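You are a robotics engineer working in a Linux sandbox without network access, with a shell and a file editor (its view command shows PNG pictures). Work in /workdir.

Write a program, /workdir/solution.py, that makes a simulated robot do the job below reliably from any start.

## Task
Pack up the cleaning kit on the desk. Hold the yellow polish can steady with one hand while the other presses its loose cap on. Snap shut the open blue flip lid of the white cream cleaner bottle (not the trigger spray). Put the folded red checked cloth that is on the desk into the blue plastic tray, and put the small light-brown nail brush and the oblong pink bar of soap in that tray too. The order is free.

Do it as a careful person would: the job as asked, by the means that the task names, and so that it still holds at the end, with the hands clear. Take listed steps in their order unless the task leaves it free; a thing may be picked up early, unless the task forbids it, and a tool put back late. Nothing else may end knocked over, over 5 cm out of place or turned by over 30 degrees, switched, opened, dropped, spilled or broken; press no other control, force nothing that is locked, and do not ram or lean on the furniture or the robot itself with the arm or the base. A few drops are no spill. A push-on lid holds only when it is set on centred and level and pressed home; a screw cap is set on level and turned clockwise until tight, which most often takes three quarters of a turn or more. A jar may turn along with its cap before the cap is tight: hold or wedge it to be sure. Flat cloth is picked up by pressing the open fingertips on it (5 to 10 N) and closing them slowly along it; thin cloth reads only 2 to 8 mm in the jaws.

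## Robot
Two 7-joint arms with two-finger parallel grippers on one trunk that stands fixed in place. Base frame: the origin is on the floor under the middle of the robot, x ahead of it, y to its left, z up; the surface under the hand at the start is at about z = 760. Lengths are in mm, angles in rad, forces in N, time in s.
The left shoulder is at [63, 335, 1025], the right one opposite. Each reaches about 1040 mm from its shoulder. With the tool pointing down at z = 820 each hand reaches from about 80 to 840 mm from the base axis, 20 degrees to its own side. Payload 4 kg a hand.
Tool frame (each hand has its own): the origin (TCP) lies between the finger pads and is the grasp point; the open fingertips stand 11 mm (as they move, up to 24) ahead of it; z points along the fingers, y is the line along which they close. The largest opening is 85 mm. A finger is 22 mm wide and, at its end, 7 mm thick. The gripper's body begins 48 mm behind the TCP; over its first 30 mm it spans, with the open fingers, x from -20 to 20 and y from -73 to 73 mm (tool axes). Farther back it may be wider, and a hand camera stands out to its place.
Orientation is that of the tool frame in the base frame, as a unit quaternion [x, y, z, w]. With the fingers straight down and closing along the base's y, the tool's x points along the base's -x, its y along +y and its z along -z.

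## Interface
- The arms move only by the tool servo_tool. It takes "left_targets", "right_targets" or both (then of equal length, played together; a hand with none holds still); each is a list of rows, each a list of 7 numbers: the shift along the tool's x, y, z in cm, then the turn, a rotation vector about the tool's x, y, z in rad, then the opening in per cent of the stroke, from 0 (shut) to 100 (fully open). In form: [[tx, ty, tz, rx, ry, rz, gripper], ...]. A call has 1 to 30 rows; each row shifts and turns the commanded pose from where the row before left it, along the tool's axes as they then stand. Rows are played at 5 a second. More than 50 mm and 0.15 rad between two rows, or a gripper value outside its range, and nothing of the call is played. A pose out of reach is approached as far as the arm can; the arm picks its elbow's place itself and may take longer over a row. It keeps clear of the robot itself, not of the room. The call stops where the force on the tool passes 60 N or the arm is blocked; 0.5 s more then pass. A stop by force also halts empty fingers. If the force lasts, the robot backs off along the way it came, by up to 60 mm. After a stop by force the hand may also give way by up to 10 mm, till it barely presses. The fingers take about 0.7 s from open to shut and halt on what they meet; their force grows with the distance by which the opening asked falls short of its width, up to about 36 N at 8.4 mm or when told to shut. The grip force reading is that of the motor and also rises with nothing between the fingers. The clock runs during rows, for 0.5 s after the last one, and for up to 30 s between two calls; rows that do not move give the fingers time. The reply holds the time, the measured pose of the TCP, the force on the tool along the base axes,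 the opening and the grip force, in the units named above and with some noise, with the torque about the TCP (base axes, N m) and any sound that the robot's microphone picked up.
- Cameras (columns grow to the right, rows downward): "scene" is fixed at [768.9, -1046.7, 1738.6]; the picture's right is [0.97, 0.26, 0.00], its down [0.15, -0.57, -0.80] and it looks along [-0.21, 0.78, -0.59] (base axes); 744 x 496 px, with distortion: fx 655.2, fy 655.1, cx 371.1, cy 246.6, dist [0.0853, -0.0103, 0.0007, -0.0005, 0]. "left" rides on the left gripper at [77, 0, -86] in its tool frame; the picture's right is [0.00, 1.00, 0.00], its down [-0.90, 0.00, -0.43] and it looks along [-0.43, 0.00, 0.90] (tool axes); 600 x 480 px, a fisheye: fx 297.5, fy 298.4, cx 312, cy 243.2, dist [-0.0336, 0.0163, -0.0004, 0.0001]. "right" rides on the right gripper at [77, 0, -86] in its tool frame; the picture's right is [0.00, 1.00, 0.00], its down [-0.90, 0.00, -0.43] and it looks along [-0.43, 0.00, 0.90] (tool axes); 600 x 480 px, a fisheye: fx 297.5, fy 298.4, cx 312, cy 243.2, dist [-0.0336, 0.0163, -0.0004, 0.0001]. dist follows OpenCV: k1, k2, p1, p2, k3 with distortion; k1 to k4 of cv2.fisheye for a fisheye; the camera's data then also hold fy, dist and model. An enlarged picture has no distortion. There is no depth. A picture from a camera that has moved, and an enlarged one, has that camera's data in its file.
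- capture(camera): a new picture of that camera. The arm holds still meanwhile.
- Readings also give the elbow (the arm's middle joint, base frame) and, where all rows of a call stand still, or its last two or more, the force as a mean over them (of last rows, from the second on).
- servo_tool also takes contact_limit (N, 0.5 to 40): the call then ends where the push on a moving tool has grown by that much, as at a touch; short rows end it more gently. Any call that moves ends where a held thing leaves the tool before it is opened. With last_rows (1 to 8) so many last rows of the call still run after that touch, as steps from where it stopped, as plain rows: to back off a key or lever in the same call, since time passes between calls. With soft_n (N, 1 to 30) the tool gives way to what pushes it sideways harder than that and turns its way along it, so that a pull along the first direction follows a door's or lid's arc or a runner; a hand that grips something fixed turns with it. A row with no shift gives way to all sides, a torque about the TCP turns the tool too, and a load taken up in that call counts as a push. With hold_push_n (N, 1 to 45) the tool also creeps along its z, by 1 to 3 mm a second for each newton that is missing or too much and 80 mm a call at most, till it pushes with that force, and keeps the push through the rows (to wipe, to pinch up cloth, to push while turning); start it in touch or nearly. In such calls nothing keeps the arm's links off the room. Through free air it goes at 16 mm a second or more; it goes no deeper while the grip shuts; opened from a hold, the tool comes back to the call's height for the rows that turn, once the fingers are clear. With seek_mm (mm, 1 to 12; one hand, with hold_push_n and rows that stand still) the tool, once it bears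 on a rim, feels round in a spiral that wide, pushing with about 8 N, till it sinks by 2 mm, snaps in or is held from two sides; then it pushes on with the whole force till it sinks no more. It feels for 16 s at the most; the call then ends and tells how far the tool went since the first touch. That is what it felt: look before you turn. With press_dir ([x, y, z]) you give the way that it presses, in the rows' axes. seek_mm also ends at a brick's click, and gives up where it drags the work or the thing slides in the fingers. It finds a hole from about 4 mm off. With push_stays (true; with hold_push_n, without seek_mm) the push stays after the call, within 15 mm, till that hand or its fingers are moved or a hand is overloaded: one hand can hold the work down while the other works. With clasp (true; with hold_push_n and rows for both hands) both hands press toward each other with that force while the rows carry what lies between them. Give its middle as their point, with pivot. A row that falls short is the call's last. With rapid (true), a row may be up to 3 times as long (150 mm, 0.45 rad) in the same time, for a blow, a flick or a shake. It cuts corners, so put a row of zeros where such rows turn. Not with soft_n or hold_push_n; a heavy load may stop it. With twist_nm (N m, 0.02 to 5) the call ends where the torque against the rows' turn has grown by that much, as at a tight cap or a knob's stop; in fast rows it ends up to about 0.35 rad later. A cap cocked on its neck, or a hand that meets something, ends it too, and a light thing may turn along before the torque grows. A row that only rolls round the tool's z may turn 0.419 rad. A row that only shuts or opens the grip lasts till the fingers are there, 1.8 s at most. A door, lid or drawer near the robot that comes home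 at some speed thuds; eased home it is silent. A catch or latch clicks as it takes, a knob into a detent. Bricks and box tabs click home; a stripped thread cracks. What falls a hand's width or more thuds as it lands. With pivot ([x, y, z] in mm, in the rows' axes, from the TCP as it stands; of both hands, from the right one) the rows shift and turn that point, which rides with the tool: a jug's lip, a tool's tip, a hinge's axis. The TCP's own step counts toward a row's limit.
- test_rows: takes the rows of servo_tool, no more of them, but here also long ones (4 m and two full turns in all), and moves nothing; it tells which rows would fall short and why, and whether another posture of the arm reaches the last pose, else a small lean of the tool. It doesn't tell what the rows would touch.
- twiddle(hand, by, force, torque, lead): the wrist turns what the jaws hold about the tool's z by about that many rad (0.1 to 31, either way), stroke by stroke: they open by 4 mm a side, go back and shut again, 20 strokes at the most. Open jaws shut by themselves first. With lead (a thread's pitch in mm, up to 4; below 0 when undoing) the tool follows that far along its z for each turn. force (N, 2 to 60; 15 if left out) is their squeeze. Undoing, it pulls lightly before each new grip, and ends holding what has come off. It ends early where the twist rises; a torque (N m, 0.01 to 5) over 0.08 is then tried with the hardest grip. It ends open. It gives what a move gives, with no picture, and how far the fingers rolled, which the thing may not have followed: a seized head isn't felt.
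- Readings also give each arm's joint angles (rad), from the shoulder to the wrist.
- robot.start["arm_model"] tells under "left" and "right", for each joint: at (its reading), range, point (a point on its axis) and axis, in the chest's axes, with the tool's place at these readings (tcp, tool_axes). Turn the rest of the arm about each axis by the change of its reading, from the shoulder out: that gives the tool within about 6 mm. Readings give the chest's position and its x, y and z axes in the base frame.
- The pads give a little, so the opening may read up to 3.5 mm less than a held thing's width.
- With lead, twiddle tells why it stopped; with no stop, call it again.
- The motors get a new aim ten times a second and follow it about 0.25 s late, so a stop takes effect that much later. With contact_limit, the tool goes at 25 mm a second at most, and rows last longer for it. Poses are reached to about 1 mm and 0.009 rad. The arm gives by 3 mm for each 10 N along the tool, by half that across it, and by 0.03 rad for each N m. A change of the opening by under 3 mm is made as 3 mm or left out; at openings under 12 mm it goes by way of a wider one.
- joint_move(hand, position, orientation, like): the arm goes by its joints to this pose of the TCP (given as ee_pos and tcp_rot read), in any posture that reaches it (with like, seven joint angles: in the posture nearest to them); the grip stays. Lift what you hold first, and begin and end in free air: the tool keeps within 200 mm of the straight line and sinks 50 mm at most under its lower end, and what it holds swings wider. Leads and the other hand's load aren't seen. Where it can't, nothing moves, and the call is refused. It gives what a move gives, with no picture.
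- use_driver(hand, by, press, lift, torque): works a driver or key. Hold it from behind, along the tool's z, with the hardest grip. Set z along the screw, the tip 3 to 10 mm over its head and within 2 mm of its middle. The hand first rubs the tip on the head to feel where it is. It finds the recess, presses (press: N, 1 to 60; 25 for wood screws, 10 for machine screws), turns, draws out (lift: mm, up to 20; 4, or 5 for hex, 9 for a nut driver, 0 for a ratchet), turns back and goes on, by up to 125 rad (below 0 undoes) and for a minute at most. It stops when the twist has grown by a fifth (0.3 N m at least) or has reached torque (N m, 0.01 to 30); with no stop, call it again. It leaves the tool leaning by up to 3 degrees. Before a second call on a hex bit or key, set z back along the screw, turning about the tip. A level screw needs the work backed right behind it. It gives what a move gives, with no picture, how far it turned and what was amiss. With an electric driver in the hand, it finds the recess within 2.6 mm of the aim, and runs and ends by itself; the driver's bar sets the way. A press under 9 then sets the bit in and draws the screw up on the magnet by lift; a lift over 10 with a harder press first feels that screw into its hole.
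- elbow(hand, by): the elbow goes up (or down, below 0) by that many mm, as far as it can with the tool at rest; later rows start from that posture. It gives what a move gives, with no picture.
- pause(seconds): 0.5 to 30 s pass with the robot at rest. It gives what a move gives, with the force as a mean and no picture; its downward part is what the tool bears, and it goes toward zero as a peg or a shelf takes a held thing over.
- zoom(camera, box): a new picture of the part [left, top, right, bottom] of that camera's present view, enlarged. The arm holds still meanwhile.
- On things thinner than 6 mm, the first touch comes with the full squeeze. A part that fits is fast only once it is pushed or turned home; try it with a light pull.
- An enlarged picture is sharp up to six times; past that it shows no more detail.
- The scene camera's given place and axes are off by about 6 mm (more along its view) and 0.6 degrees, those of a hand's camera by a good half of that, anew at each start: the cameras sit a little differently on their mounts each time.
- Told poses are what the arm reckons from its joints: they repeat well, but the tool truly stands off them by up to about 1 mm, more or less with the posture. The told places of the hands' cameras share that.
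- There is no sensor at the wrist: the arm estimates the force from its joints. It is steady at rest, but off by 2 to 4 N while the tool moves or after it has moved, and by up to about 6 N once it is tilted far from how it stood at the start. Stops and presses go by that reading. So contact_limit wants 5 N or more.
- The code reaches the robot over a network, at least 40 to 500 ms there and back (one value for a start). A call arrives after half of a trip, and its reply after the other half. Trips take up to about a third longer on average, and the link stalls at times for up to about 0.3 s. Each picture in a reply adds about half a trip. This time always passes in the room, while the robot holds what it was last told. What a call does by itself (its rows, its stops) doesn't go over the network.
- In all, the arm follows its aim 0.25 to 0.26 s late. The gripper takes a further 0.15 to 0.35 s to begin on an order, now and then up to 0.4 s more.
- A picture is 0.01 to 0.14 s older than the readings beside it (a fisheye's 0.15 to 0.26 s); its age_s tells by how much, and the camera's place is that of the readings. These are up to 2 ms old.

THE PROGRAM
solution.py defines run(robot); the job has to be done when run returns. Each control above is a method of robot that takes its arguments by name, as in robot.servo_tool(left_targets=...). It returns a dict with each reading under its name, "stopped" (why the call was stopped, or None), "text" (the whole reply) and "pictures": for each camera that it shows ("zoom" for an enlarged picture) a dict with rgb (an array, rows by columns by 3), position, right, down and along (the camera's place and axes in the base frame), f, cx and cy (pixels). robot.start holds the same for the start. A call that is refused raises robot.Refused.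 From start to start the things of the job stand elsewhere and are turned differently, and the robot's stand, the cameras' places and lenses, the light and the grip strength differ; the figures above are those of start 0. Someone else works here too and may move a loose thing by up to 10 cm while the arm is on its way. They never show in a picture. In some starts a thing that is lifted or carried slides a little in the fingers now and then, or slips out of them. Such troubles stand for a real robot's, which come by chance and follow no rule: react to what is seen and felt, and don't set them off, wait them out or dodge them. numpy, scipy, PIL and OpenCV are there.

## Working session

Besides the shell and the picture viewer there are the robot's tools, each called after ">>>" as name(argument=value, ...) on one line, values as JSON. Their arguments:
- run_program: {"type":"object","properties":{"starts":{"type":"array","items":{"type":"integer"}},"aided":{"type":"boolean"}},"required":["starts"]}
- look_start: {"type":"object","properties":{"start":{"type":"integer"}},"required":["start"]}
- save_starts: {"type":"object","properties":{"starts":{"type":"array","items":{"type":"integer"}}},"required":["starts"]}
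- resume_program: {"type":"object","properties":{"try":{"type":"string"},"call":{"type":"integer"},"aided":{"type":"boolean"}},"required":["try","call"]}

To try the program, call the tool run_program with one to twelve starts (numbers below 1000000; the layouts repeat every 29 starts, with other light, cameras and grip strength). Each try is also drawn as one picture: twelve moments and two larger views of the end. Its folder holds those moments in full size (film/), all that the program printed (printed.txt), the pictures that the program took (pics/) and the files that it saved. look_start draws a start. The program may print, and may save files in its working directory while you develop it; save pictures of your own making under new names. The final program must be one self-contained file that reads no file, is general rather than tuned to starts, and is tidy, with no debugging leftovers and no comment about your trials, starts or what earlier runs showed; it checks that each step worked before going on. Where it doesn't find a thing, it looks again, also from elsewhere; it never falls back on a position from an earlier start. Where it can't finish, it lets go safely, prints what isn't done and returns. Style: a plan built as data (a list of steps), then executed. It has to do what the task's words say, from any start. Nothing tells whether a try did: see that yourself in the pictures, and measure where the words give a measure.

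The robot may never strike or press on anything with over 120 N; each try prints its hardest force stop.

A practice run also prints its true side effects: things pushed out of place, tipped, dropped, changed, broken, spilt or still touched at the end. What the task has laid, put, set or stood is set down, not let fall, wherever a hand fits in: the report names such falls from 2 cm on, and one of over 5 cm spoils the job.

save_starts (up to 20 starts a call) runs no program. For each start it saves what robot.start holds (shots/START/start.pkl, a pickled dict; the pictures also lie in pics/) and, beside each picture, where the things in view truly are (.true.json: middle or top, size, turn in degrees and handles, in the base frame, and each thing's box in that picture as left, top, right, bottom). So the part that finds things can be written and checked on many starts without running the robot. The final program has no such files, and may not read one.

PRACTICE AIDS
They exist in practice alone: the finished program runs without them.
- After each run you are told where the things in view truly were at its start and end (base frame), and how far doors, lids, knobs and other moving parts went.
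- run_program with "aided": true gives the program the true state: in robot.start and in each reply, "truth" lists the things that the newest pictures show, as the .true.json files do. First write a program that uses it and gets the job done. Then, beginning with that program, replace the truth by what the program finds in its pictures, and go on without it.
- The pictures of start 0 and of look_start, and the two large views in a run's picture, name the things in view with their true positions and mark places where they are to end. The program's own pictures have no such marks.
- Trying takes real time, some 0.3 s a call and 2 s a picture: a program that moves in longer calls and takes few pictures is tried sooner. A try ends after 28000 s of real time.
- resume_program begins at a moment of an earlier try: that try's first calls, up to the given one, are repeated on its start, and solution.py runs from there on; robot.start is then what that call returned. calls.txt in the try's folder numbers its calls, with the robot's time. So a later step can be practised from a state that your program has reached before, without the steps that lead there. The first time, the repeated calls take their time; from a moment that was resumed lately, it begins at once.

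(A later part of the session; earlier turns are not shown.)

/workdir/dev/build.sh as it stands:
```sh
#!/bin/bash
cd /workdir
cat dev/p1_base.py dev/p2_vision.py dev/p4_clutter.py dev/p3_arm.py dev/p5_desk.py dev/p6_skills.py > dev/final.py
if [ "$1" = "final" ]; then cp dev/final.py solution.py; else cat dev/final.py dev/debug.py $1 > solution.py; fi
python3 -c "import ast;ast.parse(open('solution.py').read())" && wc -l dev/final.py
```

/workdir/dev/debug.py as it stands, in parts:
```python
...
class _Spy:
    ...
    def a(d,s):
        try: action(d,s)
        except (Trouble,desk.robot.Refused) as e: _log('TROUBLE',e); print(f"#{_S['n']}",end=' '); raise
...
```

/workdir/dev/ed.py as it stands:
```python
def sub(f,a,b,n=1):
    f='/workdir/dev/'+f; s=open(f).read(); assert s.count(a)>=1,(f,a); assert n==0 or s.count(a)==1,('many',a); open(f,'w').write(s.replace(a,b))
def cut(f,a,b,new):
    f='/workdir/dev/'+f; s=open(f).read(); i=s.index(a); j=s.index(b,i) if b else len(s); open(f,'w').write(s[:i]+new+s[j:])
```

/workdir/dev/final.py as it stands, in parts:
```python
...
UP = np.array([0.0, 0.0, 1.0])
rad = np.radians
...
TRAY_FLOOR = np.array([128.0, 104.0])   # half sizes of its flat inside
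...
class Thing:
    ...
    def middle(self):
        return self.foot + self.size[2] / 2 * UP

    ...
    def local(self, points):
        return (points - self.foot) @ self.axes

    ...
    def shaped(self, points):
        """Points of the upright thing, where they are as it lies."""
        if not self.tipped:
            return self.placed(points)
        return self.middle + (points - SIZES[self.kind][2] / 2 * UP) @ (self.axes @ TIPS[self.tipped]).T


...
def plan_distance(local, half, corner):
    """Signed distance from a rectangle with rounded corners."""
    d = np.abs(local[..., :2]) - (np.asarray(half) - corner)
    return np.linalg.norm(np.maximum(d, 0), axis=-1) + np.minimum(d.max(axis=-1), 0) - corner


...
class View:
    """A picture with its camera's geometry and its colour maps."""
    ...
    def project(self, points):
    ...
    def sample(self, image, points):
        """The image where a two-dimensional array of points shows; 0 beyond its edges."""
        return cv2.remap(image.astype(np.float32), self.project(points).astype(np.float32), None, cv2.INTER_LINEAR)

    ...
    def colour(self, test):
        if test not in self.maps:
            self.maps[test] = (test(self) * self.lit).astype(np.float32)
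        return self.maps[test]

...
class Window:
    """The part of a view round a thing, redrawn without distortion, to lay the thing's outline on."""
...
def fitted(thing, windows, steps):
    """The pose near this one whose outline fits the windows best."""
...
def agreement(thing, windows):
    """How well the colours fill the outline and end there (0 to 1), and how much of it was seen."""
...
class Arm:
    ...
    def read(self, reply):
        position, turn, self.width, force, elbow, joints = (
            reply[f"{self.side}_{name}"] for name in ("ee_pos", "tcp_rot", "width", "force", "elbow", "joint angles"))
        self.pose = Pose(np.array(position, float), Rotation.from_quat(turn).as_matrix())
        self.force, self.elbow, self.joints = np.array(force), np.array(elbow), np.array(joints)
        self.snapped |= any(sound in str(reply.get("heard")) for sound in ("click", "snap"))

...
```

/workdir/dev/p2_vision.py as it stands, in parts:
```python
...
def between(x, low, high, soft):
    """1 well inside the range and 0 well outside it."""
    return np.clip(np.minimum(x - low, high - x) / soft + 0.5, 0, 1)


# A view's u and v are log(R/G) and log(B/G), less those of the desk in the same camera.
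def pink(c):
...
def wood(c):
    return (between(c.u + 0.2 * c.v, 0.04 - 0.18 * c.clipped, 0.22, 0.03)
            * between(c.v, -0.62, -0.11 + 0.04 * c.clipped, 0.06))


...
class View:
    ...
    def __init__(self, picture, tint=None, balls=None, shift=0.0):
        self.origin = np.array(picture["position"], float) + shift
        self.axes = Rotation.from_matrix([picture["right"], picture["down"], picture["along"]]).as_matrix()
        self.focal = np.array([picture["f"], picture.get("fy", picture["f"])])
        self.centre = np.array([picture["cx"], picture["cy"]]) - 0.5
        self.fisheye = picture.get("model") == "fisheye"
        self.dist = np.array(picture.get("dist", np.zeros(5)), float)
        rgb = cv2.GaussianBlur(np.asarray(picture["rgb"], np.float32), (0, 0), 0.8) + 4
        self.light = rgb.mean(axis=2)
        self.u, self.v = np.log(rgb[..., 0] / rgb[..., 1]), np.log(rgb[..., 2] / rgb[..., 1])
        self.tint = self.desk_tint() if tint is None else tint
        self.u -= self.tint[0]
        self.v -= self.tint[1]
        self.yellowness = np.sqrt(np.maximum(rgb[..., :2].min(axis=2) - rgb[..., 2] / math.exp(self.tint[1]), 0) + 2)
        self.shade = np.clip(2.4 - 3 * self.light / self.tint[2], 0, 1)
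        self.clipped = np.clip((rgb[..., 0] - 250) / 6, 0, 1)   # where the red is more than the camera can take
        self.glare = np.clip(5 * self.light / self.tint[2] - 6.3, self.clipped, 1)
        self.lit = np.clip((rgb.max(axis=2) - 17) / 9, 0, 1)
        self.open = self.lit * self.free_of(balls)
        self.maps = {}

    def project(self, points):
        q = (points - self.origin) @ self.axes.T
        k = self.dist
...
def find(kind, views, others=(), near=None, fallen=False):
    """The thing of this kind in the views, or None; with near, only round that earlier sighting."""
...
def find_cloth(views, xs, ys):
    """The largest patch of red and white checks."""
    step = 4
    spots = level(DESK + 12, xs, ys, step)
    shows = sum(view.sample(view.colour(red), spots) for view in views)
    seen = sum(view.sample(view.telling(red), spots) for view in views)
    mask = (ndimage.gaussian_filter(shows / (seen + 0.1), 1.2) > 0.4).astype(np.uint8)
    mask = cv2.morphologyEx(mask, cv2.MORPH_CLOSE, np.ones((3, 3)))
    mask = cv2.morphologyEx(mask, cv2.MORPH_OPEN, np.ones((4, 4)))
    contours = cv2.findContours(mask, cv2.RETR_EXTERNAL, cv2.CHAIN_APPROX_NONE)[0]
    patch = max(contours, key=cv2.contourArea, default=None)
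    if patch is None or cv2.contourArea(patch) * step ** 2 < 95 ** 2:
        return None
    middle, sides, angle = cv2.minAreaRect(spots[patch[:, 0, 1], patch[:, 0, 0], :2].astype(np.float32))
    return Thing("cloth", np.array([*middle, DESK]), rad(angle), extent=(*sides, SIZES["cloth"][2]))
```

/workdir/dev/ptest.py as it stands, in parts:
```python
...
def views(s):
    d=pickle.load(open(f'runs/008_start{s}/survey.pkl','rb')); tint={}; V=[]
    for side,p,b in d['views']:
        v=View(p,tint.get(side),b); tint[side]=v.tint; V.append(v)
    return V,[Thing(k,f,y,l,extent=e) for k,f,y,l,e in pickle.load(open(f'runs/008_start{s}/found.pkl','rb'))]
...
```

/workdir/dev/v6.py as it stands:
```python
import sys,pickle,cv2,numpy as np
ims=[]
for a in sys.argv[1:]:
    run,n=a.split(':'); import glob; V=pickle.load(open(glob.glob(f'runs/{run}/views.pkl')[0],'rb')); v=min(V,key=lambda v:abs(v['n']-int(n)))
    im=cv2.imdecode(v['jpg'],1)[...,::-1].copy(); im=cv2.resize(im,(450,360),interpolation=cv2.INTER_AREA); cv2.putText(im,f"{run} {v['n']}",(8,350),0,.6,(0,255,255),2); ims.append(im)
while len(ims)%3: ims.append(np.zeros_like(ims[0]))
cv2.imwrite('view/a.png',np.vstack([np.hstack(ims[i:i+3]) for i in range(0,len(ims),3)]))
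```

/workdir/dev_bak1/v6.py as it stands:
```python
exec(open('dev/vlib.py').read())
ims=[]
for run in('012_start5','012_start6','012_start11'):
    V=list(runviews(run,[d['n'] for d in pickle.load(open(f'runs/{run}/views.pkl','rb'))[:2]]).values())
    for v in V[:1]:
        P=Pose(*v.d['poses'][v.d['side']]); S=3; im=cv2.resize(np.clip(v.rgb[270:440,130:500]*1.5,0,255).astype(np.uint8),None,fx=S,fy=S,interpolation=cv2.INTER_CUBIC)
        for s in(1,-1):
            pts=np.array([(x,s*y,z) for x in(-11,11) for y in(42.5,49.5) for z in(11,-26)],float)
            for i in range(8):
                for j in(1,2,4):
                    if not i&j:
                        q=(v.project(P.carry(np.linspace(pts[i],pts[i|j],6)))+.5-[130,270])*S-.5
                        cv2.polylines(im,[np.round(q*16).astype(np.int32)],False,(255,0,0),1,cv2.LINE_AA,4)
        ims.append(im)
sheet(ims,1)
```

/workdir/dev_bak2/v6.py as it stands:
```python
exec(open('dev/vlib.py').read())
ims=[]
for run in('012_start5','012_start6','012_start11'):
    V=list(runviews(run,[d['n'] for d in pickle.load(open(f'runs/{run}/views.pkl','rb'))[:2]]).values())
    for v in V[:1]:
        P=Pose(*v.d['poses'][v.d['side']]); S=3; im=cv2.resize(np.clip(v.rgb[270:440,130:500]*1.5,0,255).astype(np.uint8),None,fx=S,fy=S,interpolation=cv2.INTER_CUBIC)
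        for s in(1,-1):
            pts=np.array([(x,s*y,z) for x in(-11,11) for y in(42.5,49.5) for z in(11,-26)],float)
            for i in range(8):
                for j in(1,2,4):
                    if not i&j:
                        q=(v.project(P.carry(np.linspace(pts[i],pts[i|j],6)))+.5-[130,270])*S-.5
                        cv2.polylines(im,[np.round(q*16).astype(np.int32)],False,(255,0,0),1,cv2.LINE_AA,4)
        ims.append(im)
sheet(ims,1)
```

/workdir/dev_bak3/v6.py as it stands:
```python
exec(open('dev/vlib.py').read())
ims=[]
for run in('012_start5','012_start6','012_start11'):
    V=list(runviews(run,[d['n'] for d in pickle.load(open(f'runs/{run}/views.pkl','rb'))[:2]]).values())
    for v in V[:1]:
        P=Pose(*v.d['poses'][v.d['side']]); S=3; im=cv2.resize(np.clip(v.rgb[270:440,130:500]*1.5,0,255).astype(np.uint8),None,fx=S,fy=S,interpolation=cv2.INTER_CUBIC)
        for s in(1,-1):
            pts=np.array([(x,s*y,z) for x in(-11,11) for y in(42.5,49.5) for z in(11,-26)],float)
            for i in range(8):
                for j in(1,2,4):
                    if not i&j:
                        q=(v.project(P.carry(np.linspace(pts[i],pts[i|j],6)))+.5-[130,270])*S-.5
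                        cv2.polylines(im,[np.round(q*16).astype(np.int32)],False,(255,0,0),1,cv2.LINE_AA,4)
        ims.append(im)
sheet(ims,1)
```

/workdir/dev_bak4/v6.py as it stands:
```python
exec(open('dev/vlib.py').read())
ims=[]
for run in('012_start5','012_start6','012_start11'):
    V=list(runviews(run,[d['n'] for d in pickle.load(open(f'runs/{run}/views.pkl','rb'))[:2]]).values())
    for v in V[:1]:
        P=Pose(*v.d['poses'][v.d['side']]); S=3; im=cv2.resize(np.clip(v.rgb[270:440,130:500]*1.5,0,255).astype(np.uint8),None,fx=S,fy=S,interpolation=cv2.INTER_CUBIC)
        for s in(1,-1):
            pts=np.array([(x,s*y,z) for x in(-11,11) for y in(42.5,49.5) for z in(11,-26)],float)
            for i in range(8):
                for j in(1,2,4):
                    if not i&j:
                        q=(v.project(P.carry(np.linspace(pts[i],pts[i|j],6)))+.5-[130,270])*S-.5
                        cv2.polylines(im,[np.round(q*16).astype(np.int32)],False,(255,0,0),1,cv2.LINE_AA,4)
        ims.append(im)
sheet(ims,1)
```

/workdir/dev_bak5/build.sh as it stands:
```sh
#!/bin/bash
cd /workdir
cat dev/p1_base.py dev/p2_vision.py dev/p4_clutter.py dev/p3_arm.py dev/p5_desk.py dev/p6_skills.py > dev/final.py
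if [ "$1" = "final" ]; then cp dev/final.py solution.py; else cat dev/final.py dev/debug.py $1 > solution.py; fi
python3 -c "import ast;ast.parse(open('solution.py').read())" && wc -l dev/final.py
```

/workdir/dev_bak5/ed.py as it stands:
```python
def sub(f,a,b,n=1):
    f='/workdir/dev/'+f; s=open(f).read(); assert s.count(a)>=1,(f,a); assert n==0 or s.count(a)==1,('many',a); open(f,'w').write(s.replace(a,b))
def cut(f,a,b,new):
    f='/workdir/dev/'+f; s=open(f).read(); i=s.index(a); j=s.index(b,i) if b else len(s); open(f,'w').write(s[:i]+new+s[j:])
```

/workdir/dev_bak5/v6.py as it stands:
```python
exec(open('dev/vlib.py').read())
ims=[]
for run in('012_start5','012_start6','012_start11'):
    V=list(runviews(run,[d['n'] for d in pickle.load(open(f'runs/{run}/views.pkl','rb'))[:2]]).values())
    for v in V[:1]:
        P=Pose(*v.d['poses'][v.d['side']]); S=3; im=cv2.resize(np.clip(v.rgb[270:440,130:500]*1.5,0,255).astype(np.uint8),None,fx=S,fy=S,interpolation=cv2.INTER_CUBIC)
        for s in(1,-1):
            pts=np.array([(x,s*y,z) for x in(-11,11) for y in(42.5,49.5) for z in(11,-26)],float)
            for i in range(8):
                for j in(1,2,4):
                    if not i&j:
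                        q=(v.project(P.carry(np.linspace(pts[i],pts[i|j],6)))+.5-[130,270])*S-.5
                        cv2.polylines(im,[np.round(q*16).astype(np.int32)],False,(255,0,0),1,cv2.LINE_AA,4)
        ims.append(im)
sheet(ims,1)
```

View /workdir/view/a.png

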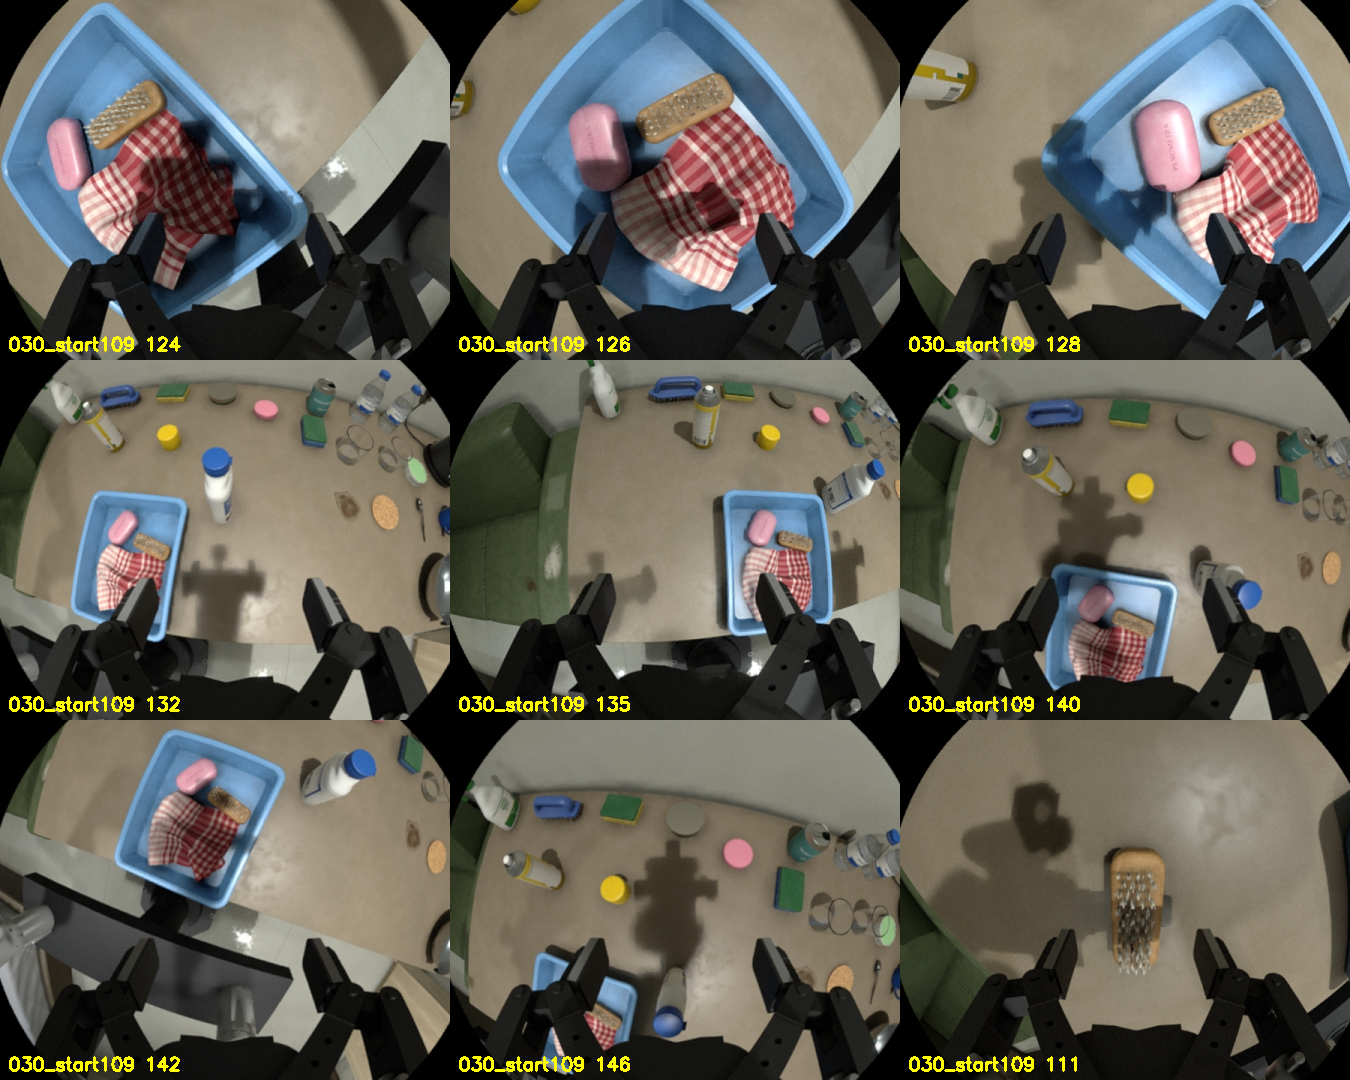

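```bash
cd /workdir && cat > dev/miss.py <<'E'
import sys,pickle,cv2,numpy as np
sys.path.insert(0,'/workdir/dev')
import final as F
from final import *
def load(run,ns):
    V=pickle.load(open(f'/workdir/runs/{run}/views.pkl','rb')); out=[]
    for v in V:
        if v['n'] in ns:
            p=dict(v['picture'],rgb=cv2.imdecode(v['jpg'],1)); w=View(p,v['tint'],v['balls'],v['shift']); w.rec=v; w.rgb=p['rgb']; out.append(w)
    return out
def things(v): return {k:Thing(k,t[0],t[1],t[2],t[4],t[3]) for k,t in v.rec['things'].items()}
if __name__=='__main__':
    run=sys.argv[1]; ns=list(map(int,sys.argv[2].split(','))); views=load(run,ns)
    tr=views[-1].rec['truth']['nail brush']; print(tr)
    T=things(views[-1]); others=[t for k,t in T.items() if k!='brush']
    c=np.array(tr['centre']); th=Thing('brush',c-17*UP,rad(tr['yaw']),tipped=int(sys.argv[3]))
    W=[Window(v,th,others,20) for v in views]; print('true',agreement(th,W),[np.round(agreement(th,[w]),2) for w in W])
    f=fitted(th,W,(4,2,.7)); print('fit',f,agreement(f,W))
    ims=[]
    for v in views:
        px=v.project(c[None])[0].astype(int); r=int(75*298/np.linalg.norm(c-v.origin))
        crop=lambda im:cv2.resize(cv2.getRectSubPix(np.ascontiguousarray(im,np.float32),(2*r,2*r),tuple(map(float,px))),(260,260),interpolation=cv2.INTER_NEAREST)
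        g=lambda m:np.dstack([m]*3)*255
        ims.append(np.vstack([crop(v.rgb[...,::-1]),crop(g(v.colour(wood))),crop(g(np.clip((v.u+.2*v.v+.2)/.5,0,1))),crop(g(np.clip(-v.v/.8+.25,0,1)))]))
        top=th.shaped(np.array([[x,y,30.] for x in np.linspace(-42,42,12) for y in (-15,15)]))
        print(v.rec['n'],np.round(v.tint,2),'u',np.round(np.percentile(v.sample(v.u,top[None]),[15,50,85]),2),'v',np.round(np.percentile(v.sample(v.v,top[None]),[15,50,85]),2))
    cv2.imwrite('/workdir/view/a.png',np.hstack(ims))
E
python3 dev/miss.py 030_start109 124,126,128,132,135 2
```

```text
{'name': 'nail brush', 'centre': [513.0, -150.0, 782.0], 'size': [95.0, 36.0, 34.0], 'yaw': -109.0, 'tilt': 177, 'foot_top_z': [764.0, 801.0], 'n': 135}
true (np.float64(0.33678077756300734), np.float64(4.929961042476035)) [array([0.53, 1.  ]), array([0.15, 0.95]), array([0.5 , 0.96]), array([0.12, 1.  ]), array([0.21, 1.  ])]
fit Thing(kind='brush', foot=array([ 517. , -148.6,  765. ]), yaw=np.float64(-1.9224088846738192), lid=0.0, tipped=2, extent=None) (np.float64(0.5094376737886319), np.float64(4.980031018158998))
124 [ 8.0000e-02 -1.8000e-01  1.3323e+02] u [-0.    0.1   0.26] v [-0.31 -0.1   0.02]
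126 [ 8.0000e-02 -1.8000e-01  1.3323e+02] u [0.03 0.11 0.18] v [-0.2  -0.13 -0.01]
128 [ 8.0000e-02 -1.8000e-01  1.3323e+02] u [0.09 0.11 0.13] v [-0.14 -0.13 -0.08]
132 [ 9.0000e-02 -1.8000e-01  1.2646e+02] u [0.04 0.07 0.2 ] v [-0.13 -0.06 -0.  ]
135 [ 8.0000e-02 -1.8000e-01  1.3323e+02] u [-0.03  0.05  0.44] v [-0.03  0.01  0.23][ WARN:0@0.706] global loadsave.cpp:1063 imwrite_ Unsupported depth image for selected encoder is fallbacked to CV_8U.
```

View /workdir/view/a.png

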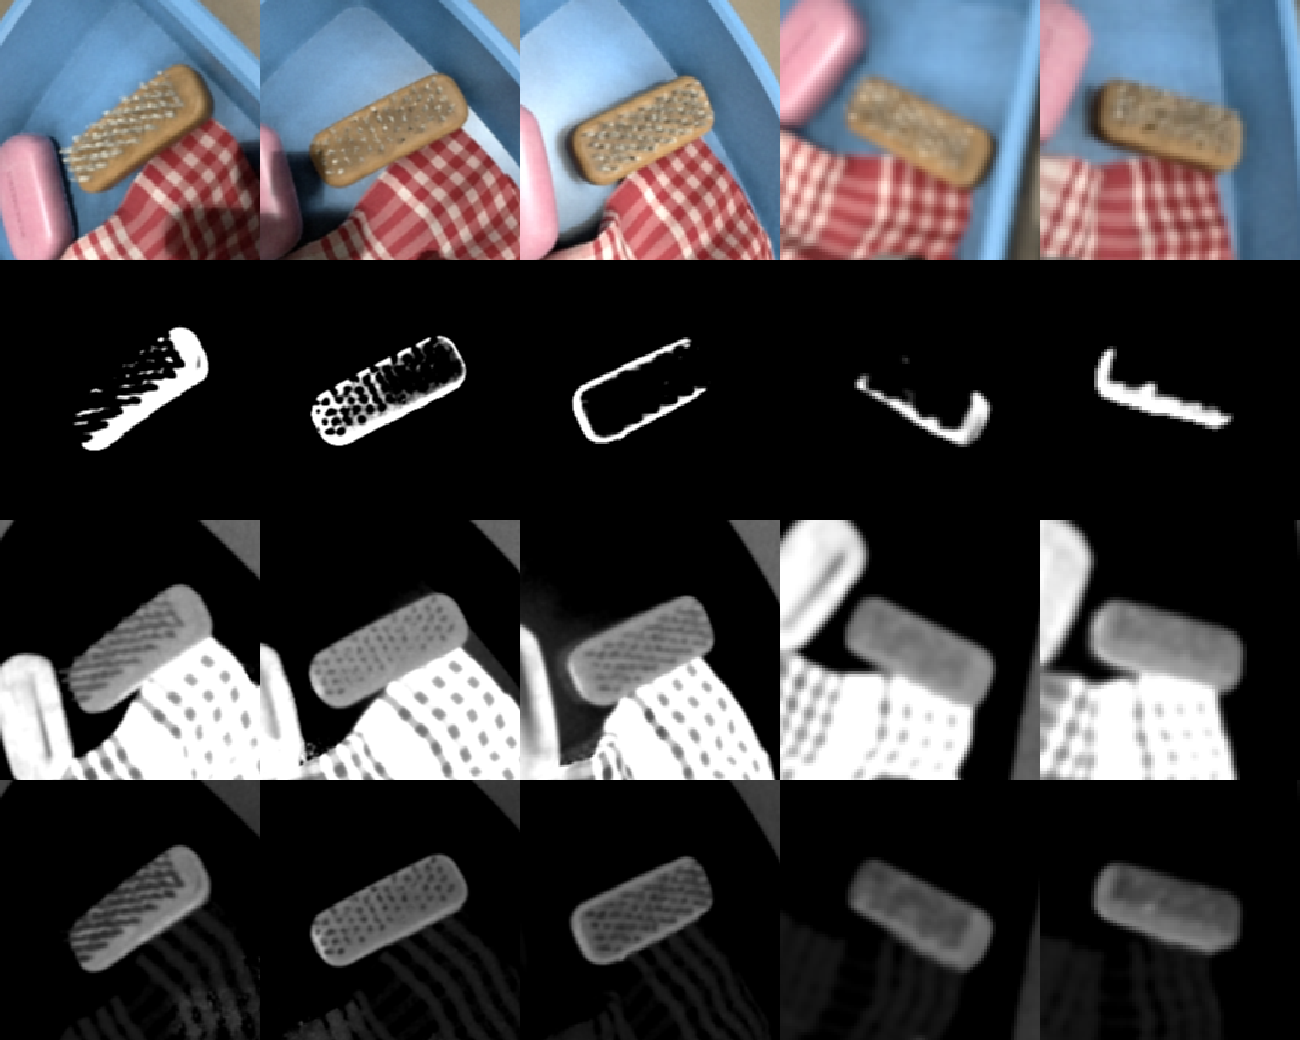

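```bash
cd /workdir && cp -r dev dev_bak6 2>/dev/null; ls runs | wc -l; ls runs/*/views.pkl | wc -l; du -sh runs; python3 - <<'E'
exec(open('/workdir/dev/ed.py').read())
sub('p2_vision.py','''    return (between(c.u + 0.2 * c.v, 0.04 - 0.18 * c.clipped, 0.22, 0.03)
            * between(c.v, -0.62, -0.11 + 0.04 * c.clipped, 0.06))
''','''    return (between(c.u + 0.2 * c.v, 0.04 - 0.18 * c.clipped - 0.02 * c.blued, 0.22, 0.03)
            * between(c.v, -0.62, -0.11 + 0.04 * c.clipped + 0.08 * c.blued, 0.06))
''')
sub('p2_vision.py','''        self.maps = {}

''','''        self.maps = {}
        self.blued = hulls(self.colour(light_blue) > 0.5)       # where the tray's walls colour the light

''')
sub('p2_vision.py','''# A view's u and v are''','''def outlines(mask):
    return cv2.findContours(mask.astype(np.uint8), cv2.RETR_EXTERNAL, cv2.CHAIN_APPROX_NONE)[0]


def hulls(mask):
    """A map that is 1 within the convex hull of each patch of a mask."""
    filled = np.zeros(mask.shape, np.float32)
    for outline in outlines(mask):
        cv2.fillConvexPoly(filled, cv2.convexHull(outline), 1)
    return filled


# A view's u and v are''')
sub('p2_vision.py','''    contours = cv2.findContours(mask, cv2.RETR_EXTERNAL, cv2.CHAIN_APPROX_NONE)[0]
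    patch = max(contours, key=cv2.contourArea, default=None)
''','''    patch = max(outlines(mask), key=cv2.contourArea, default=None)
''')
E
dev/build.sh; python3 dev/miss.py 030_start109 124,126,128,132,135 2 2>/dev/null
cat > dev/bt.py <<'E'
# brush finding on stored views, with and without the tray allowance
import sys,glob,re
sys.path.insert(0,'/workdir/dev')
from miss import *
part=int(sys.argv[1])
for i,p in enumerate(sorted(glob.glob('/workdir/runs/0[23]*/views.pkl'))[-int(sys.argv[2]):]):
    if i%2!=part: continue
    run=p.split('/')[-2]; V=pickle.load(open(p,'rb')); ns=[v['n'] for v in V]
    for m in re.finditer(r'see#(\d+) brush ([34]) ',open(p.replace('views.pkl','log.txt')).read()):
        n,k=int(m[1]),int(m[2]); use=[x for x in ns if x<=n][-k:]
        last=[v for v in V if v['n']==use[-1]][0]; tr=last['truth'].get('nail brush')
        if not tr or 'tray' not in last['things']: continue
        views=load(run,use); T=things(views[-1]); others=[t for kk,t in T.items() if kk!='brush']
        c=np.array(tr['centre']); inside=plan_distance(T['tray'].local(c),TRAY_FLOOR,12)<0
        res=[]
        for b in (0,1):
            vs=load(run,use) if b else views
            if not b:
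                for v in vs: v.blued=v.blued*0
            t=find('brush',vs,others,None,True)
            res.append('NONE' if not t else 'e%.0f tip%d q%.2f'%(np.linalg.norm((t.foot-c)[:2]),t.tipped,agreement(t,[Window(v,t,others,20) for v in vs])[0]))
        print(run,n,k,'IN' if inside else 'out','tilt',tr['tilt'],'|',' -> '.join(res),flush=True)
E
(OMP_NUM_THREADS=1 timeout 550 python3 dev/bt.py 0 40 > /tmp/b0.txt 2>&1 & OMP_NUM_THREADS=1 timeout 550 python3 dev/bt.py 1 40 > /tmp/b1.txt 2>&1; wait); sort /tmp/b0.txt /tmp/b1.txt | awk '{print}' | cut -c1-90 | grep -v "out tilt 0 | e[0-4] tip0.* -> e[0-4] tip0"
```

```text
149
114
5.6G	runs
1780 dev/final.py
{'name': 'nail brush', 'centre': [513.0, -150.0, 782.0], 'size': [95.0, 36.0, 34.0], 'yaw': -109.0, 'tilt': 177, 'foot_top_z': [764.0, 801.0], 'n': 135}
true (np.float64(0.449535208697074), np.float64(4.941457694446191)) [array([0.57, 1.  ]), array([0.26, 0.96]), array([0.72, 0.97]), array([0.28, 1.  ]), array([0.26, 1.  ])]
fit Thing(kind='brush', foot=array([ 517. , -148.6,  765. ]), yaw=np.float64(-1.9224088846738192), lid=0.0, tipped=2, extent=None) (np.float64(0.5869199250637719), np.float64(4.989861037350606))
124 [ 8.0000e-02 -1.8000e-01  1.3323e+02] u [-0.    0.1   0.26] v [-0.31 -0.1   0.02]
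126 [ 8.0000e-02 -1.8000e-01  1.3323e+02] u [0.03 0.11 0.18] v [-0.2  -0.13 -0.01]
128 [ 8.0000e-02 -1.8000e-01  1.3323e+02] u [0.09 0.11 0.13] v [-0.14 -0.13 -0.08]
132 [ 9.0000e-02 -1.8000e-01  1.2646e+02] u [0.04 0.07 0.2 ] v [-0.13 -0.06 -0.  ]
135 [ 8.0000e-02 -1.8000e-01  1.3323e+02] u [-0.03  0.05  0.44] v [-0.03  0.01  0.23]
023_start72 98 3 IN tilt 0 | e1 tip0 q0.79 -> e0 tip0 q0.88
023_start73 109 4 IN tilt 7 | e3 tip0 q0.64 -> e1 tip0 q0.72
023_start73 116 3 IN tilt 7 | e1 tip0 q0.81 -> e1 tip0 q0.83
023_start73 99 3 IN tilt 7 | e2 tip0 q0.83 -> e2 tip0 q0.87
023_start77 97 3 IN tilt 0 | e1 tip0 q0.79 -> e1 tip0 q0.89
023_start95 97 3 IN tilt 0 | e1 tip0 q0.80 -> e1 tip0 q0.83
024_start69 100 3 IN tilt 0 | e1 tip0 q0.81 -> e0 tip0 q0.87
024_start70 107 3 IN tilt 0 | e1 tip0 q0.76 -> e0 tip0 q0.86
024_start71 192 4 out tilt 180 | e5 tip2 q0.78 -> e5 tip2 q0.78
024_start71 199 3 out tilt 180 | e2 tip2 q0.86 -> e2 tip2 q0.86
024_start71 225 3 IN tilt 175 | NONE -> e3 tip2 q0.69
024_start71 276 4 IN tilt 175 | NONE -> e34 tip2 q0.62
024_start71 296 4 IN tilt 175 | NONE -> NONE
024_start71 315 4 IN tilt 175 | NONE -> NONE
024_start74 99 3 IN tilt 0 | e0 tip0 q0.78 -> e1 tip0 q0.83
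024_start75 97 3 IN tilt 0 | e1 tip0 q0.85 -> e1 tip0 q0.88
024_start76 97 3 IN tilt 0 | e0 tip0 q0.80 -> e0 tip0 q0.84
024_start87 99 3 IN tilt 0 | e1 tip0 q0.79 -> e1 tip0 q0.85
024_start89 104 3 IN tilt 0 | e0 tip0 q0.78 -> e0 tip0 q0.87
024_start91 97 3 IN tilt 0 | e1 tip0 q0.75 -> e1 tip0 q0.83
025_start100 99 3 IN tilt 0 | e2 tip0 q0.86 -> e2 tip0 q0.88
025_start88 98 3 IN tilt 0 | e0 tip0 q0.79 -> e1 tip0 q0.82
025_start90 102 3 IN tilt 0 | e1 tip0 q0.78 -> e1 tip0 q0.88
025_start92 99 3 IN tilt 0 | e1 tip0 q0.83 -> e2 tip0 q0.86
028_start49 103 3 out tilt 90 | e2 tip1 q0.92 -> e2 tip1 q0.92
028_start49 125 3 IN tilt 90 | e0 tip1 q0.90 -> e1 tip1 q0.93
028_start49 96 4 out tilt 90 | e1 tip1 q0.88 -> e1 tip1 q0.88
028_start50 104 3 IN tilt 3 | e3 tip0 q0.77 -> e3 tip0 q0.88
028_start51 108 4 IN tilt 71 | e3 tip3 q0.63 -> e3 tip3 q0.70
028_start51 116 4 IN tilt 71 | e8 tip3 q0.63 -> e6 tip3 q0.68
028_start51 128 4 IN tilt 71 | e5 tip3 q0.62 -> e3 tip3 q0.68
028_start51 136 4 IN tilt 71 | e8 tip3 q0.64 -> e5 tip3 q0.70
028_start51 147 4 IN tilt 71 | e4 tip3 q0.64 -> e4 tip3 q0.69
028_start51 156 4 IN tilt 71 | e8 tip3 q0.65 -> e6 tip3 q0.70
028_start51 199 4 IN tilt 71 | e4 tip3 q0.63 -> e3 tip3 q0.69
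028_start51 207 4 IN tilt 71 | e8 tip3 q0.66 -> e6 tip3 q0.71
028_start51 219 4 IN tilt 71 | e5 tip3 q0.63 -> e3 tip3 q0.69
028_start51 227 4 IN tilt 71 | e9 tip3 q0.64 -> e6 tip3 q0.69
028_start51 238 4 IN tilt 71 | e4 tip3 q0.63 -> e2 tip3 q0.69
028_start51 247 4 IN tilt 71 | e7 tip3 q0.65 -> e5 tip3 q0.71
028_start51 258 4 IN tilt 71 | e4 tip3 q0.63 -> e3 tip3 q0.69
028_start51 266 4 IN tilt 71 | e10 tip3 q0.64 -> e6 tip3 q0.69
028_start51 97 3 IN tilt 71 | e1 tip3 q0.67 -> e0 tip3 q0.74
028_start52 97 3 IN tilt 0 | e1 tip0 q0.75 -> e1 tip0 q0.87
028_start53 139 4 IN tilt 0 | e4 tip0 q0.67 -> e1 tip0 q0.77
028_start53 189 4 IN tilt 0 | e3 tip0 q0.69 -> e1 tip0 q0.78
028_start53 99 3 IN tilt 0 | e0 tip0 q0.79 -> e0 tip0 q0.84
028_start54 100 3 IN tilt 0 | e3 tip0 q0.80 -> e3 tip0 q0.83
028_start55 103 3 IN tilt 0 | e1 tip0 q0.80 -> e1 tip0 q0.83
028_start56 97 3 IN tilt 2 | e1 tip0 q0.83 -> e2 tip0 q0.88
028_start57 109 3 IN tilt 0 | e2 tip0 q0.86 -> e2 tip0 q0.88
029_start53 104 3 IN tilt 0 | e0 tip0 q0.79 -> e1 tip0 q0.82
029_start78 154 3 IN tilt 0 | e2 tip0 q0.84 -> e2 tip0 q0.88
029_start79 101 3 IN tilt 0 | e1 tip0 q0.79 -> e1 tip0 q0.84
029_start80 156 3 IN tilt 33 | e1 tip3 q0.61 -> e2 tip3 q0.63
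029_start80 187 4 IN tilt 33 | e46 tip3 q0.56 -> NONE
029_start80 244 4 IN tilt 33 | NONE -> NONE
029_start80 269 4 IN tilt 33 | NONE -> NONE
029_start80 352 4 IN tilt 33 | NONE -> NONE
029_start81 99 3 IN tilt 3 | e2 tip0 q0.76 -> e2 tip0 q0.83
029_start82 99 3 IN tilt 0 | e1 tip0 q0.79 -> e0 tip0 q0.83
029_start83 133 3 IN tilt 0 | e1 tip0 q0.76 -> e0 tip0 q0.87
029_start84 96 3 IN tilt 0 | e1 tip0 q0.80 -> e1 tip0 q0.82
029_start85 97 3 IN tilt 0 | e1 tip0 q0.76 -> e1 tip0 q0.86
029_start86 105 3 IN tilt 0 | e1 tip0 q0.83 -> e1 tip0 q0.87
030_start109 105 3 out tilt 180 | e2 tip2 q0.88 -> e2 tip2 q0.88
030_start109 128 3 IN tilt 177 | NONE -> e2 tip2 q0.60
030_start109 140 4 IN tilt 177 | NONE -> NONE
030_start109 148 4 IN tilt 177 | NONE -> e2 tip0 q0.59
030_start109 159 4 IN tilt 177 | NONE -> NONE
030_start109 168 4 IN tilt 177 | NONE -> e2 tip0 q0.56
030_start109 217 4 IN tilt 177 | NONE -> NONE
030_start109 225 4 IN tilt 177 | NONE -> e2 tip0 q0.55
030_start109 237 4 IN tilt 177 | NONE -> NONE
030_start109 245 4 IN tilt 177 | NONE -> e3 tip0 q0.56
030_start109 256 4 IN tilt 177 | NONE -> NONE
030_start109 265 4 IN tilt 177 | NONE -> e2 tip0 q0.58
030_start109 276 4 IN tilt 177 | NONE -> NONE
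030_start109 285 4 IN tilt 177 | NONE -> e3 tip0 q0.55
030_start109 98 4 out tilt 180 | e2 tip2 q0.84 -> e2 tip2 q0.84
030_start124 129 3 IN tilt 0 | e2 tip0 q0.81 -> e2 tip0 q0.83
030_start129 101 3 IN tilt 90 | e2 tip1 q0.94 -> e2 tip1 q0.96
030_start137 101 3 IN tilt 3 | e1 tip0 q0.85 -> e1 tip0 q0.86
```

```bash
cd /workdir && cat > /tmp/s.py <<'E'
import sys
sys.path.insert(0,'/workdir/dev')
from miss import *
for run,ns in (('030_start109',[124,126,128,132,135,138,140]),('024_start71',list(range(219,226))+list(range(266,277))),('029_start80',list(range(150,157))+list(range(178,188)))):
  views=load(run,ns); tr=views[-1].rec['truth']['nail brush']; T=things(views[-1]); c=np.array(tr['centre'])
  th=Thing('brush',c-17*UP,rad(tr['yaw']),tipped=2)
  top=th.shaped(np.array([[x,y,8.] for x in np.linspace(-36,36,22) for y in np.linspace(-10,10,7)]))
  cl=np.array(views[-1].rec['truth']['checked cloth']['centre'])+np.array([[x,y,5.] for x in np.linspace(-45,45,32) for y in np.linspace(-45,45,32)])
  for v in views:
    P=lambda m,p,q:np.round(np.percentile(v.sample(m,p[None]),q),2)
    print(run,v.rec['n'],'U',P(v.u+.2*v.v,top,[15,50,85]),'v',P(v.v,top,[15,50,85]),'bl',P(v.blued,top,50),'| cloth v',P(v.v,cl,[3,15,50]),'U',P(v.u+.2*v.v,cl,[3,15,50]))
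E
python3 /tmp/s.py; python3 dev/v6.py 024_start71:221 024_start71:223 024_start71:225 029_start80:152 029_start80:154 029_start80:156
```

```text
030_start109 124 U [-0.01  0.02  0.06] v [-0.1  -0.02  0.03] bl 1.0 | cloth v [0.06 0.1  0.16] U [-0.21 -0.14  0.3 ]
030_start109 126 U [0.04 0.07 0.08] v [-0.12 -0.08 -0.02] bl 1.0 | cloth v [0.04 0.1  0.14] U [0.04 0.12 0.39]
030_start109 128 U [0.01 0.04 0.07] v [-0.07 -0.02  0.01] bl 1.0 | cloth v [0.12 0.13 0.18] U [-0.1  -0.02  0.34]
030_start109 132 U [0.03 0.04 0.07] v [-0.09 -0.04 -0.01] bl 1.0 | cloth v [0.12 0.13 0.15] U [-0.07 -0.03  0.22]
030_start109 135 U [0.03 0.05 0.09] v [-0.13 -0.04 -0.01] bl 1.0 | cloth v [-0.06  0.    0.14] U [-0.07 -0.06  0.02]
030_start109 140 U [0.05 0.06 0.08] v [-0.07 -0.04 -0.02] bl 1.0 | cloth v [0.07 0.1  0.13] U [0.09 0.17 0.37]
024_start71 221 U [-0.16 -0.    0.04] v [-0.04  0.03  0.26] bl 1.0 | cloth v [0.12 0.12 0.15] U [-0.03  0.08  0.28]
024_start71 223 U [0.06 0.08 0.1 ] v [-0.16 -0.08 -0.06] bl 1.0 | cloth v [0.12 0.12 0.16] U [-0.06  0.07  0.29]
024_start71 225 U [0.02 0.05 0.08] v [-0.08 -0.04  0.01] bl 1.0 | cloth v [0.   0.   0.13] U [0.   0.   0.18]
024_start71 269 U [-0.08 -0.06 -0.04] v [0.13 0.15 0.17] bl 0.0 | cloth v [0.12 0.13 0.14] U [-0.09 -0.06  0.17]
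024_start71 272 U [0.01 0.03 0.05] v [-0.04 -0.02  0.01] bl 1.0 | cloth v [0.12 0.13 0.15] U [0.08 0.15 0.28]
024_start71 274 U [-0.08 -0.07 -0.06] v [0.08 0.09 0.1 ] bl 0.0 | cloth v [-0.01  0.04  0.08] U [-0.11 -0.08 -0.06]
024_start71 276 U [-0.09 -0.06 -0.04] v [0.04 0.06 0.08] bl 0.0 | cloth v [0.03 0.05 0.09] U [-0.11 -0.08 -0.03]
029_start80 152 U [0.1  0.11 0.13] v [-0.25 -0.21 -0.17] bl 1.0 | cloth v [-0.2   0.13  0.15] U [-0.    0.1   0.28]
029_start80 154 U [0.1  0.11 0.12] v [-0.24 -0.22 -0.21] bl 1.0 | cloth v [-0.22  0.11  0.15] U [0.01 0.1  0.34]
029_start80 156 U [0.1  0.11 0.11] v [-0.21 -0.19 -0.18] bl 1.0 | cloth v [-0.2   0.13  0.17] U [-0.04  0.05  0.27]
029_start80 180 U [-0.01  0.02  0.11] v [-0.21 -0.02  0.03] bl 1.0 | cloth v [-0.    0.03  0.1 ] U [-0.08 -0.06 -0.03]
029_start80 183 U [0.1  0.1  0.11] v [-0.2  -0.19 -0.18] bl 1.0 | cloth v [-0.07  0.1   0.13] U [-0.08 -0.07 -0.05]
029_start80 185 U [-0.1  -0.08 -0.04] v [0.04 0.08 0.09] bl 0.0 | cloth v [0.03 0.07 0.11] U [-0.11 -0.09 -0.04]
029_start80 187 U [-0.09 -0.07 -0.05] v [0.02 0.03 0.05] bl 0.0 | cloth v [-0.    0.02  0.04] U [-0.11 -0.09 -0.06]
```

View /workdir/view/a.png

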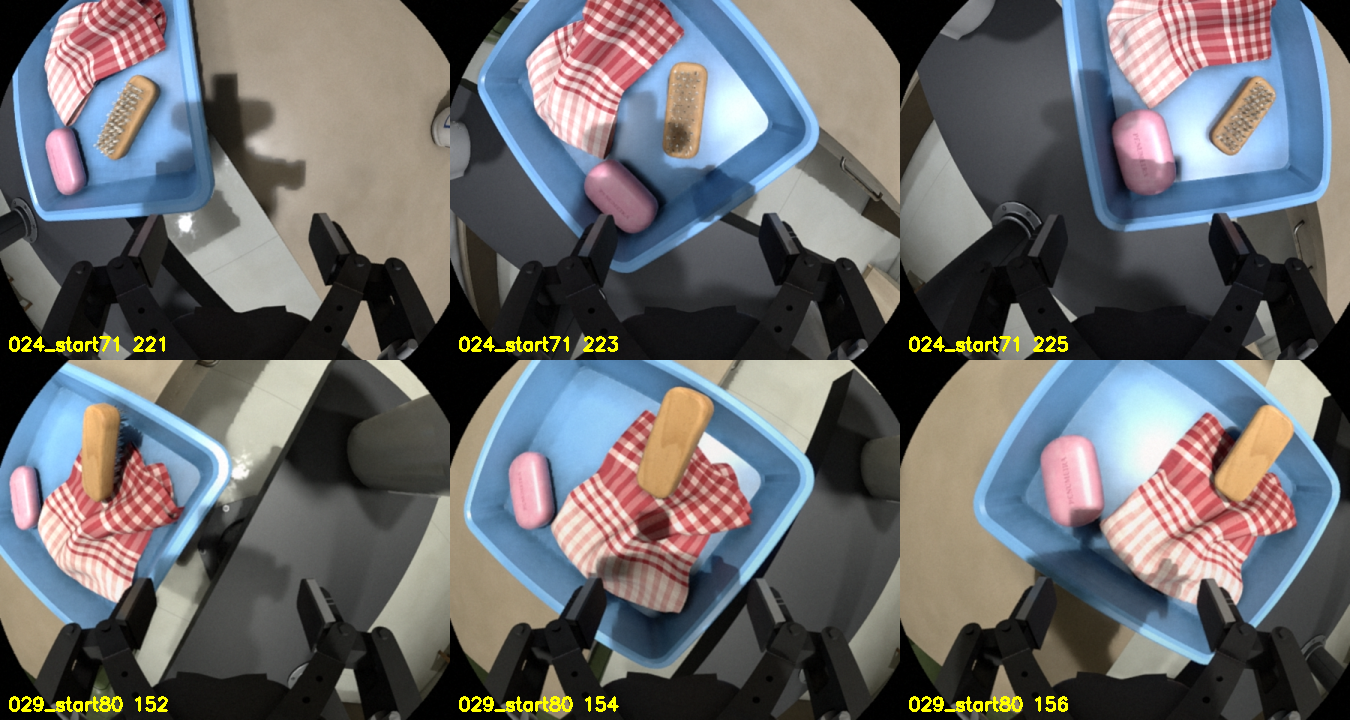

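```bash
cd /workdir && python3 - <<'E'
exec(open('/workdir/dev/ed.py').read())
sub('p2_vision.py','''0.18 * c.clipped - 0.02 * c.blued''','''0.18 * c.clipped - 0.03 * c.blued''')
sub('p2_vision.py','''+ 0.08 * c.blued''','''+ 0.15 * c.blued''')
sub('p2_vision.py','''        self.blued = hulls(self.colour(light_blue) > 0.5)       # where the tray's walls colour the light
''','''        self.blued = hulls(self.colour(light_blue) > 0.5) * (1 - self.clipped)   # where the tray colours the light
''')
E
dev/build.sh
(OMP_NUM_THREADS=1 timeout 570 python3 dev/bt.py 0 40 > /tmp/b0.txt 2>&1 & OMP_NUM_THREADS=1 timeout 570 python3 dev/bt.py 1 40 > /tmp/b1.txt 2>&1; wait); sort /tmp/b0.txt /tmp/b1.txt | cut -c1-90 > /tmp/b.txt; wc -l /tmp/b.txt; grep -v "tilt [0-7] | e[0-4] tip0.* -> e[0-4] tip0" /tmp/b.txt | grep -v 028_start51; awk '{split($NF,a,"q"); split($(NF-4),b,"q"); if(a[2]!="" && b[2]!="" && a[2]<b[2]-0.015) print "WORSE",$0}' /tmp/b.txt
```

```text
1780 dev/final.py
94 /tmp/b.txt
024_start71 192 4 out tilt 180 | e5 tip2 q0.78 -> e5 tip2 q0.78
024_start71 199 3 out tilt 180 | e2 tip2 q0.86 -> e2 tip2 q0.86
024_start71 225 3 IN tilt 175 | NONE -> e1 tip0 q0.67
024_start71 276 4 IN tilt 175 | NONE -> e26 tip3 q0.76
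024_start71 296 4 IN tilt 175 | NONE -> e26 tip3 q0.79
024_start71 315 4 IN tilt 175 | NONE -> e25 tip3 q0.76
028_start49 103 3 out tilt 90 | e2 tip1 q0.92 -> e2 tip1 q0.92
028_start49 125 3 IN tilt 90 | e0 tip1 q0.90 -> e1 tip1 q0.94
028_start49 96 4 out tilt 90 | e1 tip1 q0.88 -> e1 tip1 q0.88
029_start80 156 3 IN tilt 33 | e1 tip3 q0.61 -> e2 tip3 q0.64
029_start80 187 4 IN tilt 33 | e46 tip3 q0.56 -> e126 tip1 q0.66
029_start80 244 4 IN tilt 33 | NONE -> e126 tip1 q0.63
029_start80 269 4 IN tilt 33 | NONE -> e47 tip3 q0.58
029_start80 352 4 IN tilt 33 | NONE -> e125 tip1 q0.61
030_start109 105 3 out tilt 180 | e2 tip2 q0.88 -> e2 tip2 q0.88
030_start109 128 3 IN tilt 177 | NONE -> e2 tip0 q0.72
030_start109 140 4 IN tilt 177 | NONE -> e2 tip0 q0.69
030_start109 148 4 IN tilt 177 | NONE -> e2 tip0 q0.68
030_start109 159 4 IN tilt 177 | NONE -> e1 tip0 q0.71
030_start109 168 4 IN tilt 177 | NONE -> e2 tip0 q0.67
030_start109 217 4 IN tilt 177 | NONE -> e2 tip0 q0.71
030_start109 225 4 IN tilt 177 | NONE -> e2 tip0 q0.68
030_start109 237 4 IN tilt 177 | NONE -> e2 tip0 q0.69
030_start109 245 4 IN tilt 177 | NONE -> e1 tip0 q0.68
030_start109 256 4 IN tilt 177 | NONE -> e2 tip0 q0.70
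030_start109 265 4 IN tilt 177 | NONE -> e1 tip0 q0.69
030_start109 276 4 IN tilt 177 | NONE -> e3 tip0 q0.70
030_start109 285 4 IN tilt 177 | NONE -> e1 tip0 q0.67
030_start109 98 4 out tilt 180 | e2 tip2 q0.84 -> e2 tip2 q0.84
030_start129 101 3 IN tilt 90 | e2 tip1 q0.94 -> e2 tip1 q0.95
```

```bash
cd /workdir && cat > /tmp/s.py <<'E'
import sys
sys.path.insert(0,'/workdir/dev')
from miss import *
views=load('029_start80',list(range(178,188))); T=things(views[-1]); others=[t for k,t in T.items() if k!='brush']
t=find('brush',views,others,None,True); print(t,T['tray'],views[-1].rec['truth']['nail brush'],views[-1].rec['truth']['blue plastic tray'], plan_distance(T['tray'].local(t.foot),TRAY_FLOOR,12))
ims=[]
for v in views:
    a=v.rgb[...,::-1].copy(); b=(np.dstack([v.blued*.4,v.colour(wood),v.colour(wood)])*255).astype(np.uint8)
    for im in (a,b): cv2.circle(im,tuple(int(x) for x in v.project(t.middle[None])[0]),18,(0,0,255),1)
    ims.append(cv2.resize(np.vstack([a,b]),(400,640),interpolation=cv2.INTER_AREA))
cv2.imwrite('view/a.png',np.hstack(ims))
E
python3 /tmp/s.py
```

```text
Thing(kind='brush', foot=array([299.3, -53.3, 760. ]), yaw=np.float64(3.014078980076358), lid=0.0, tipped=1, extent=None) Thing(kind='tray', foot=array([ 369.2, -112.8,  760. ]), yaw=np.float64(-0.1438461538461539), lid=0.0, tipped=0, extent=None) {'name': 'nail brush', 'centre': [322.0, -177.0, 804.0], 'size': [95.0, 36.0, 34.0], 'yaw': 92.0, 'tilt': 33, 'foot_top_z': [762.0, 846.0], 'n': 187} {'name': 'blue plastic tray', 'centre': [367.0, -115.0, 790.0], 'size': [255.0, 303.0, 60.0], 'yaw': 82.0, 'tilt': 0, 'foot_top_z': [760.0, 820.0], 'n': 187} -50.29256888110143
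```

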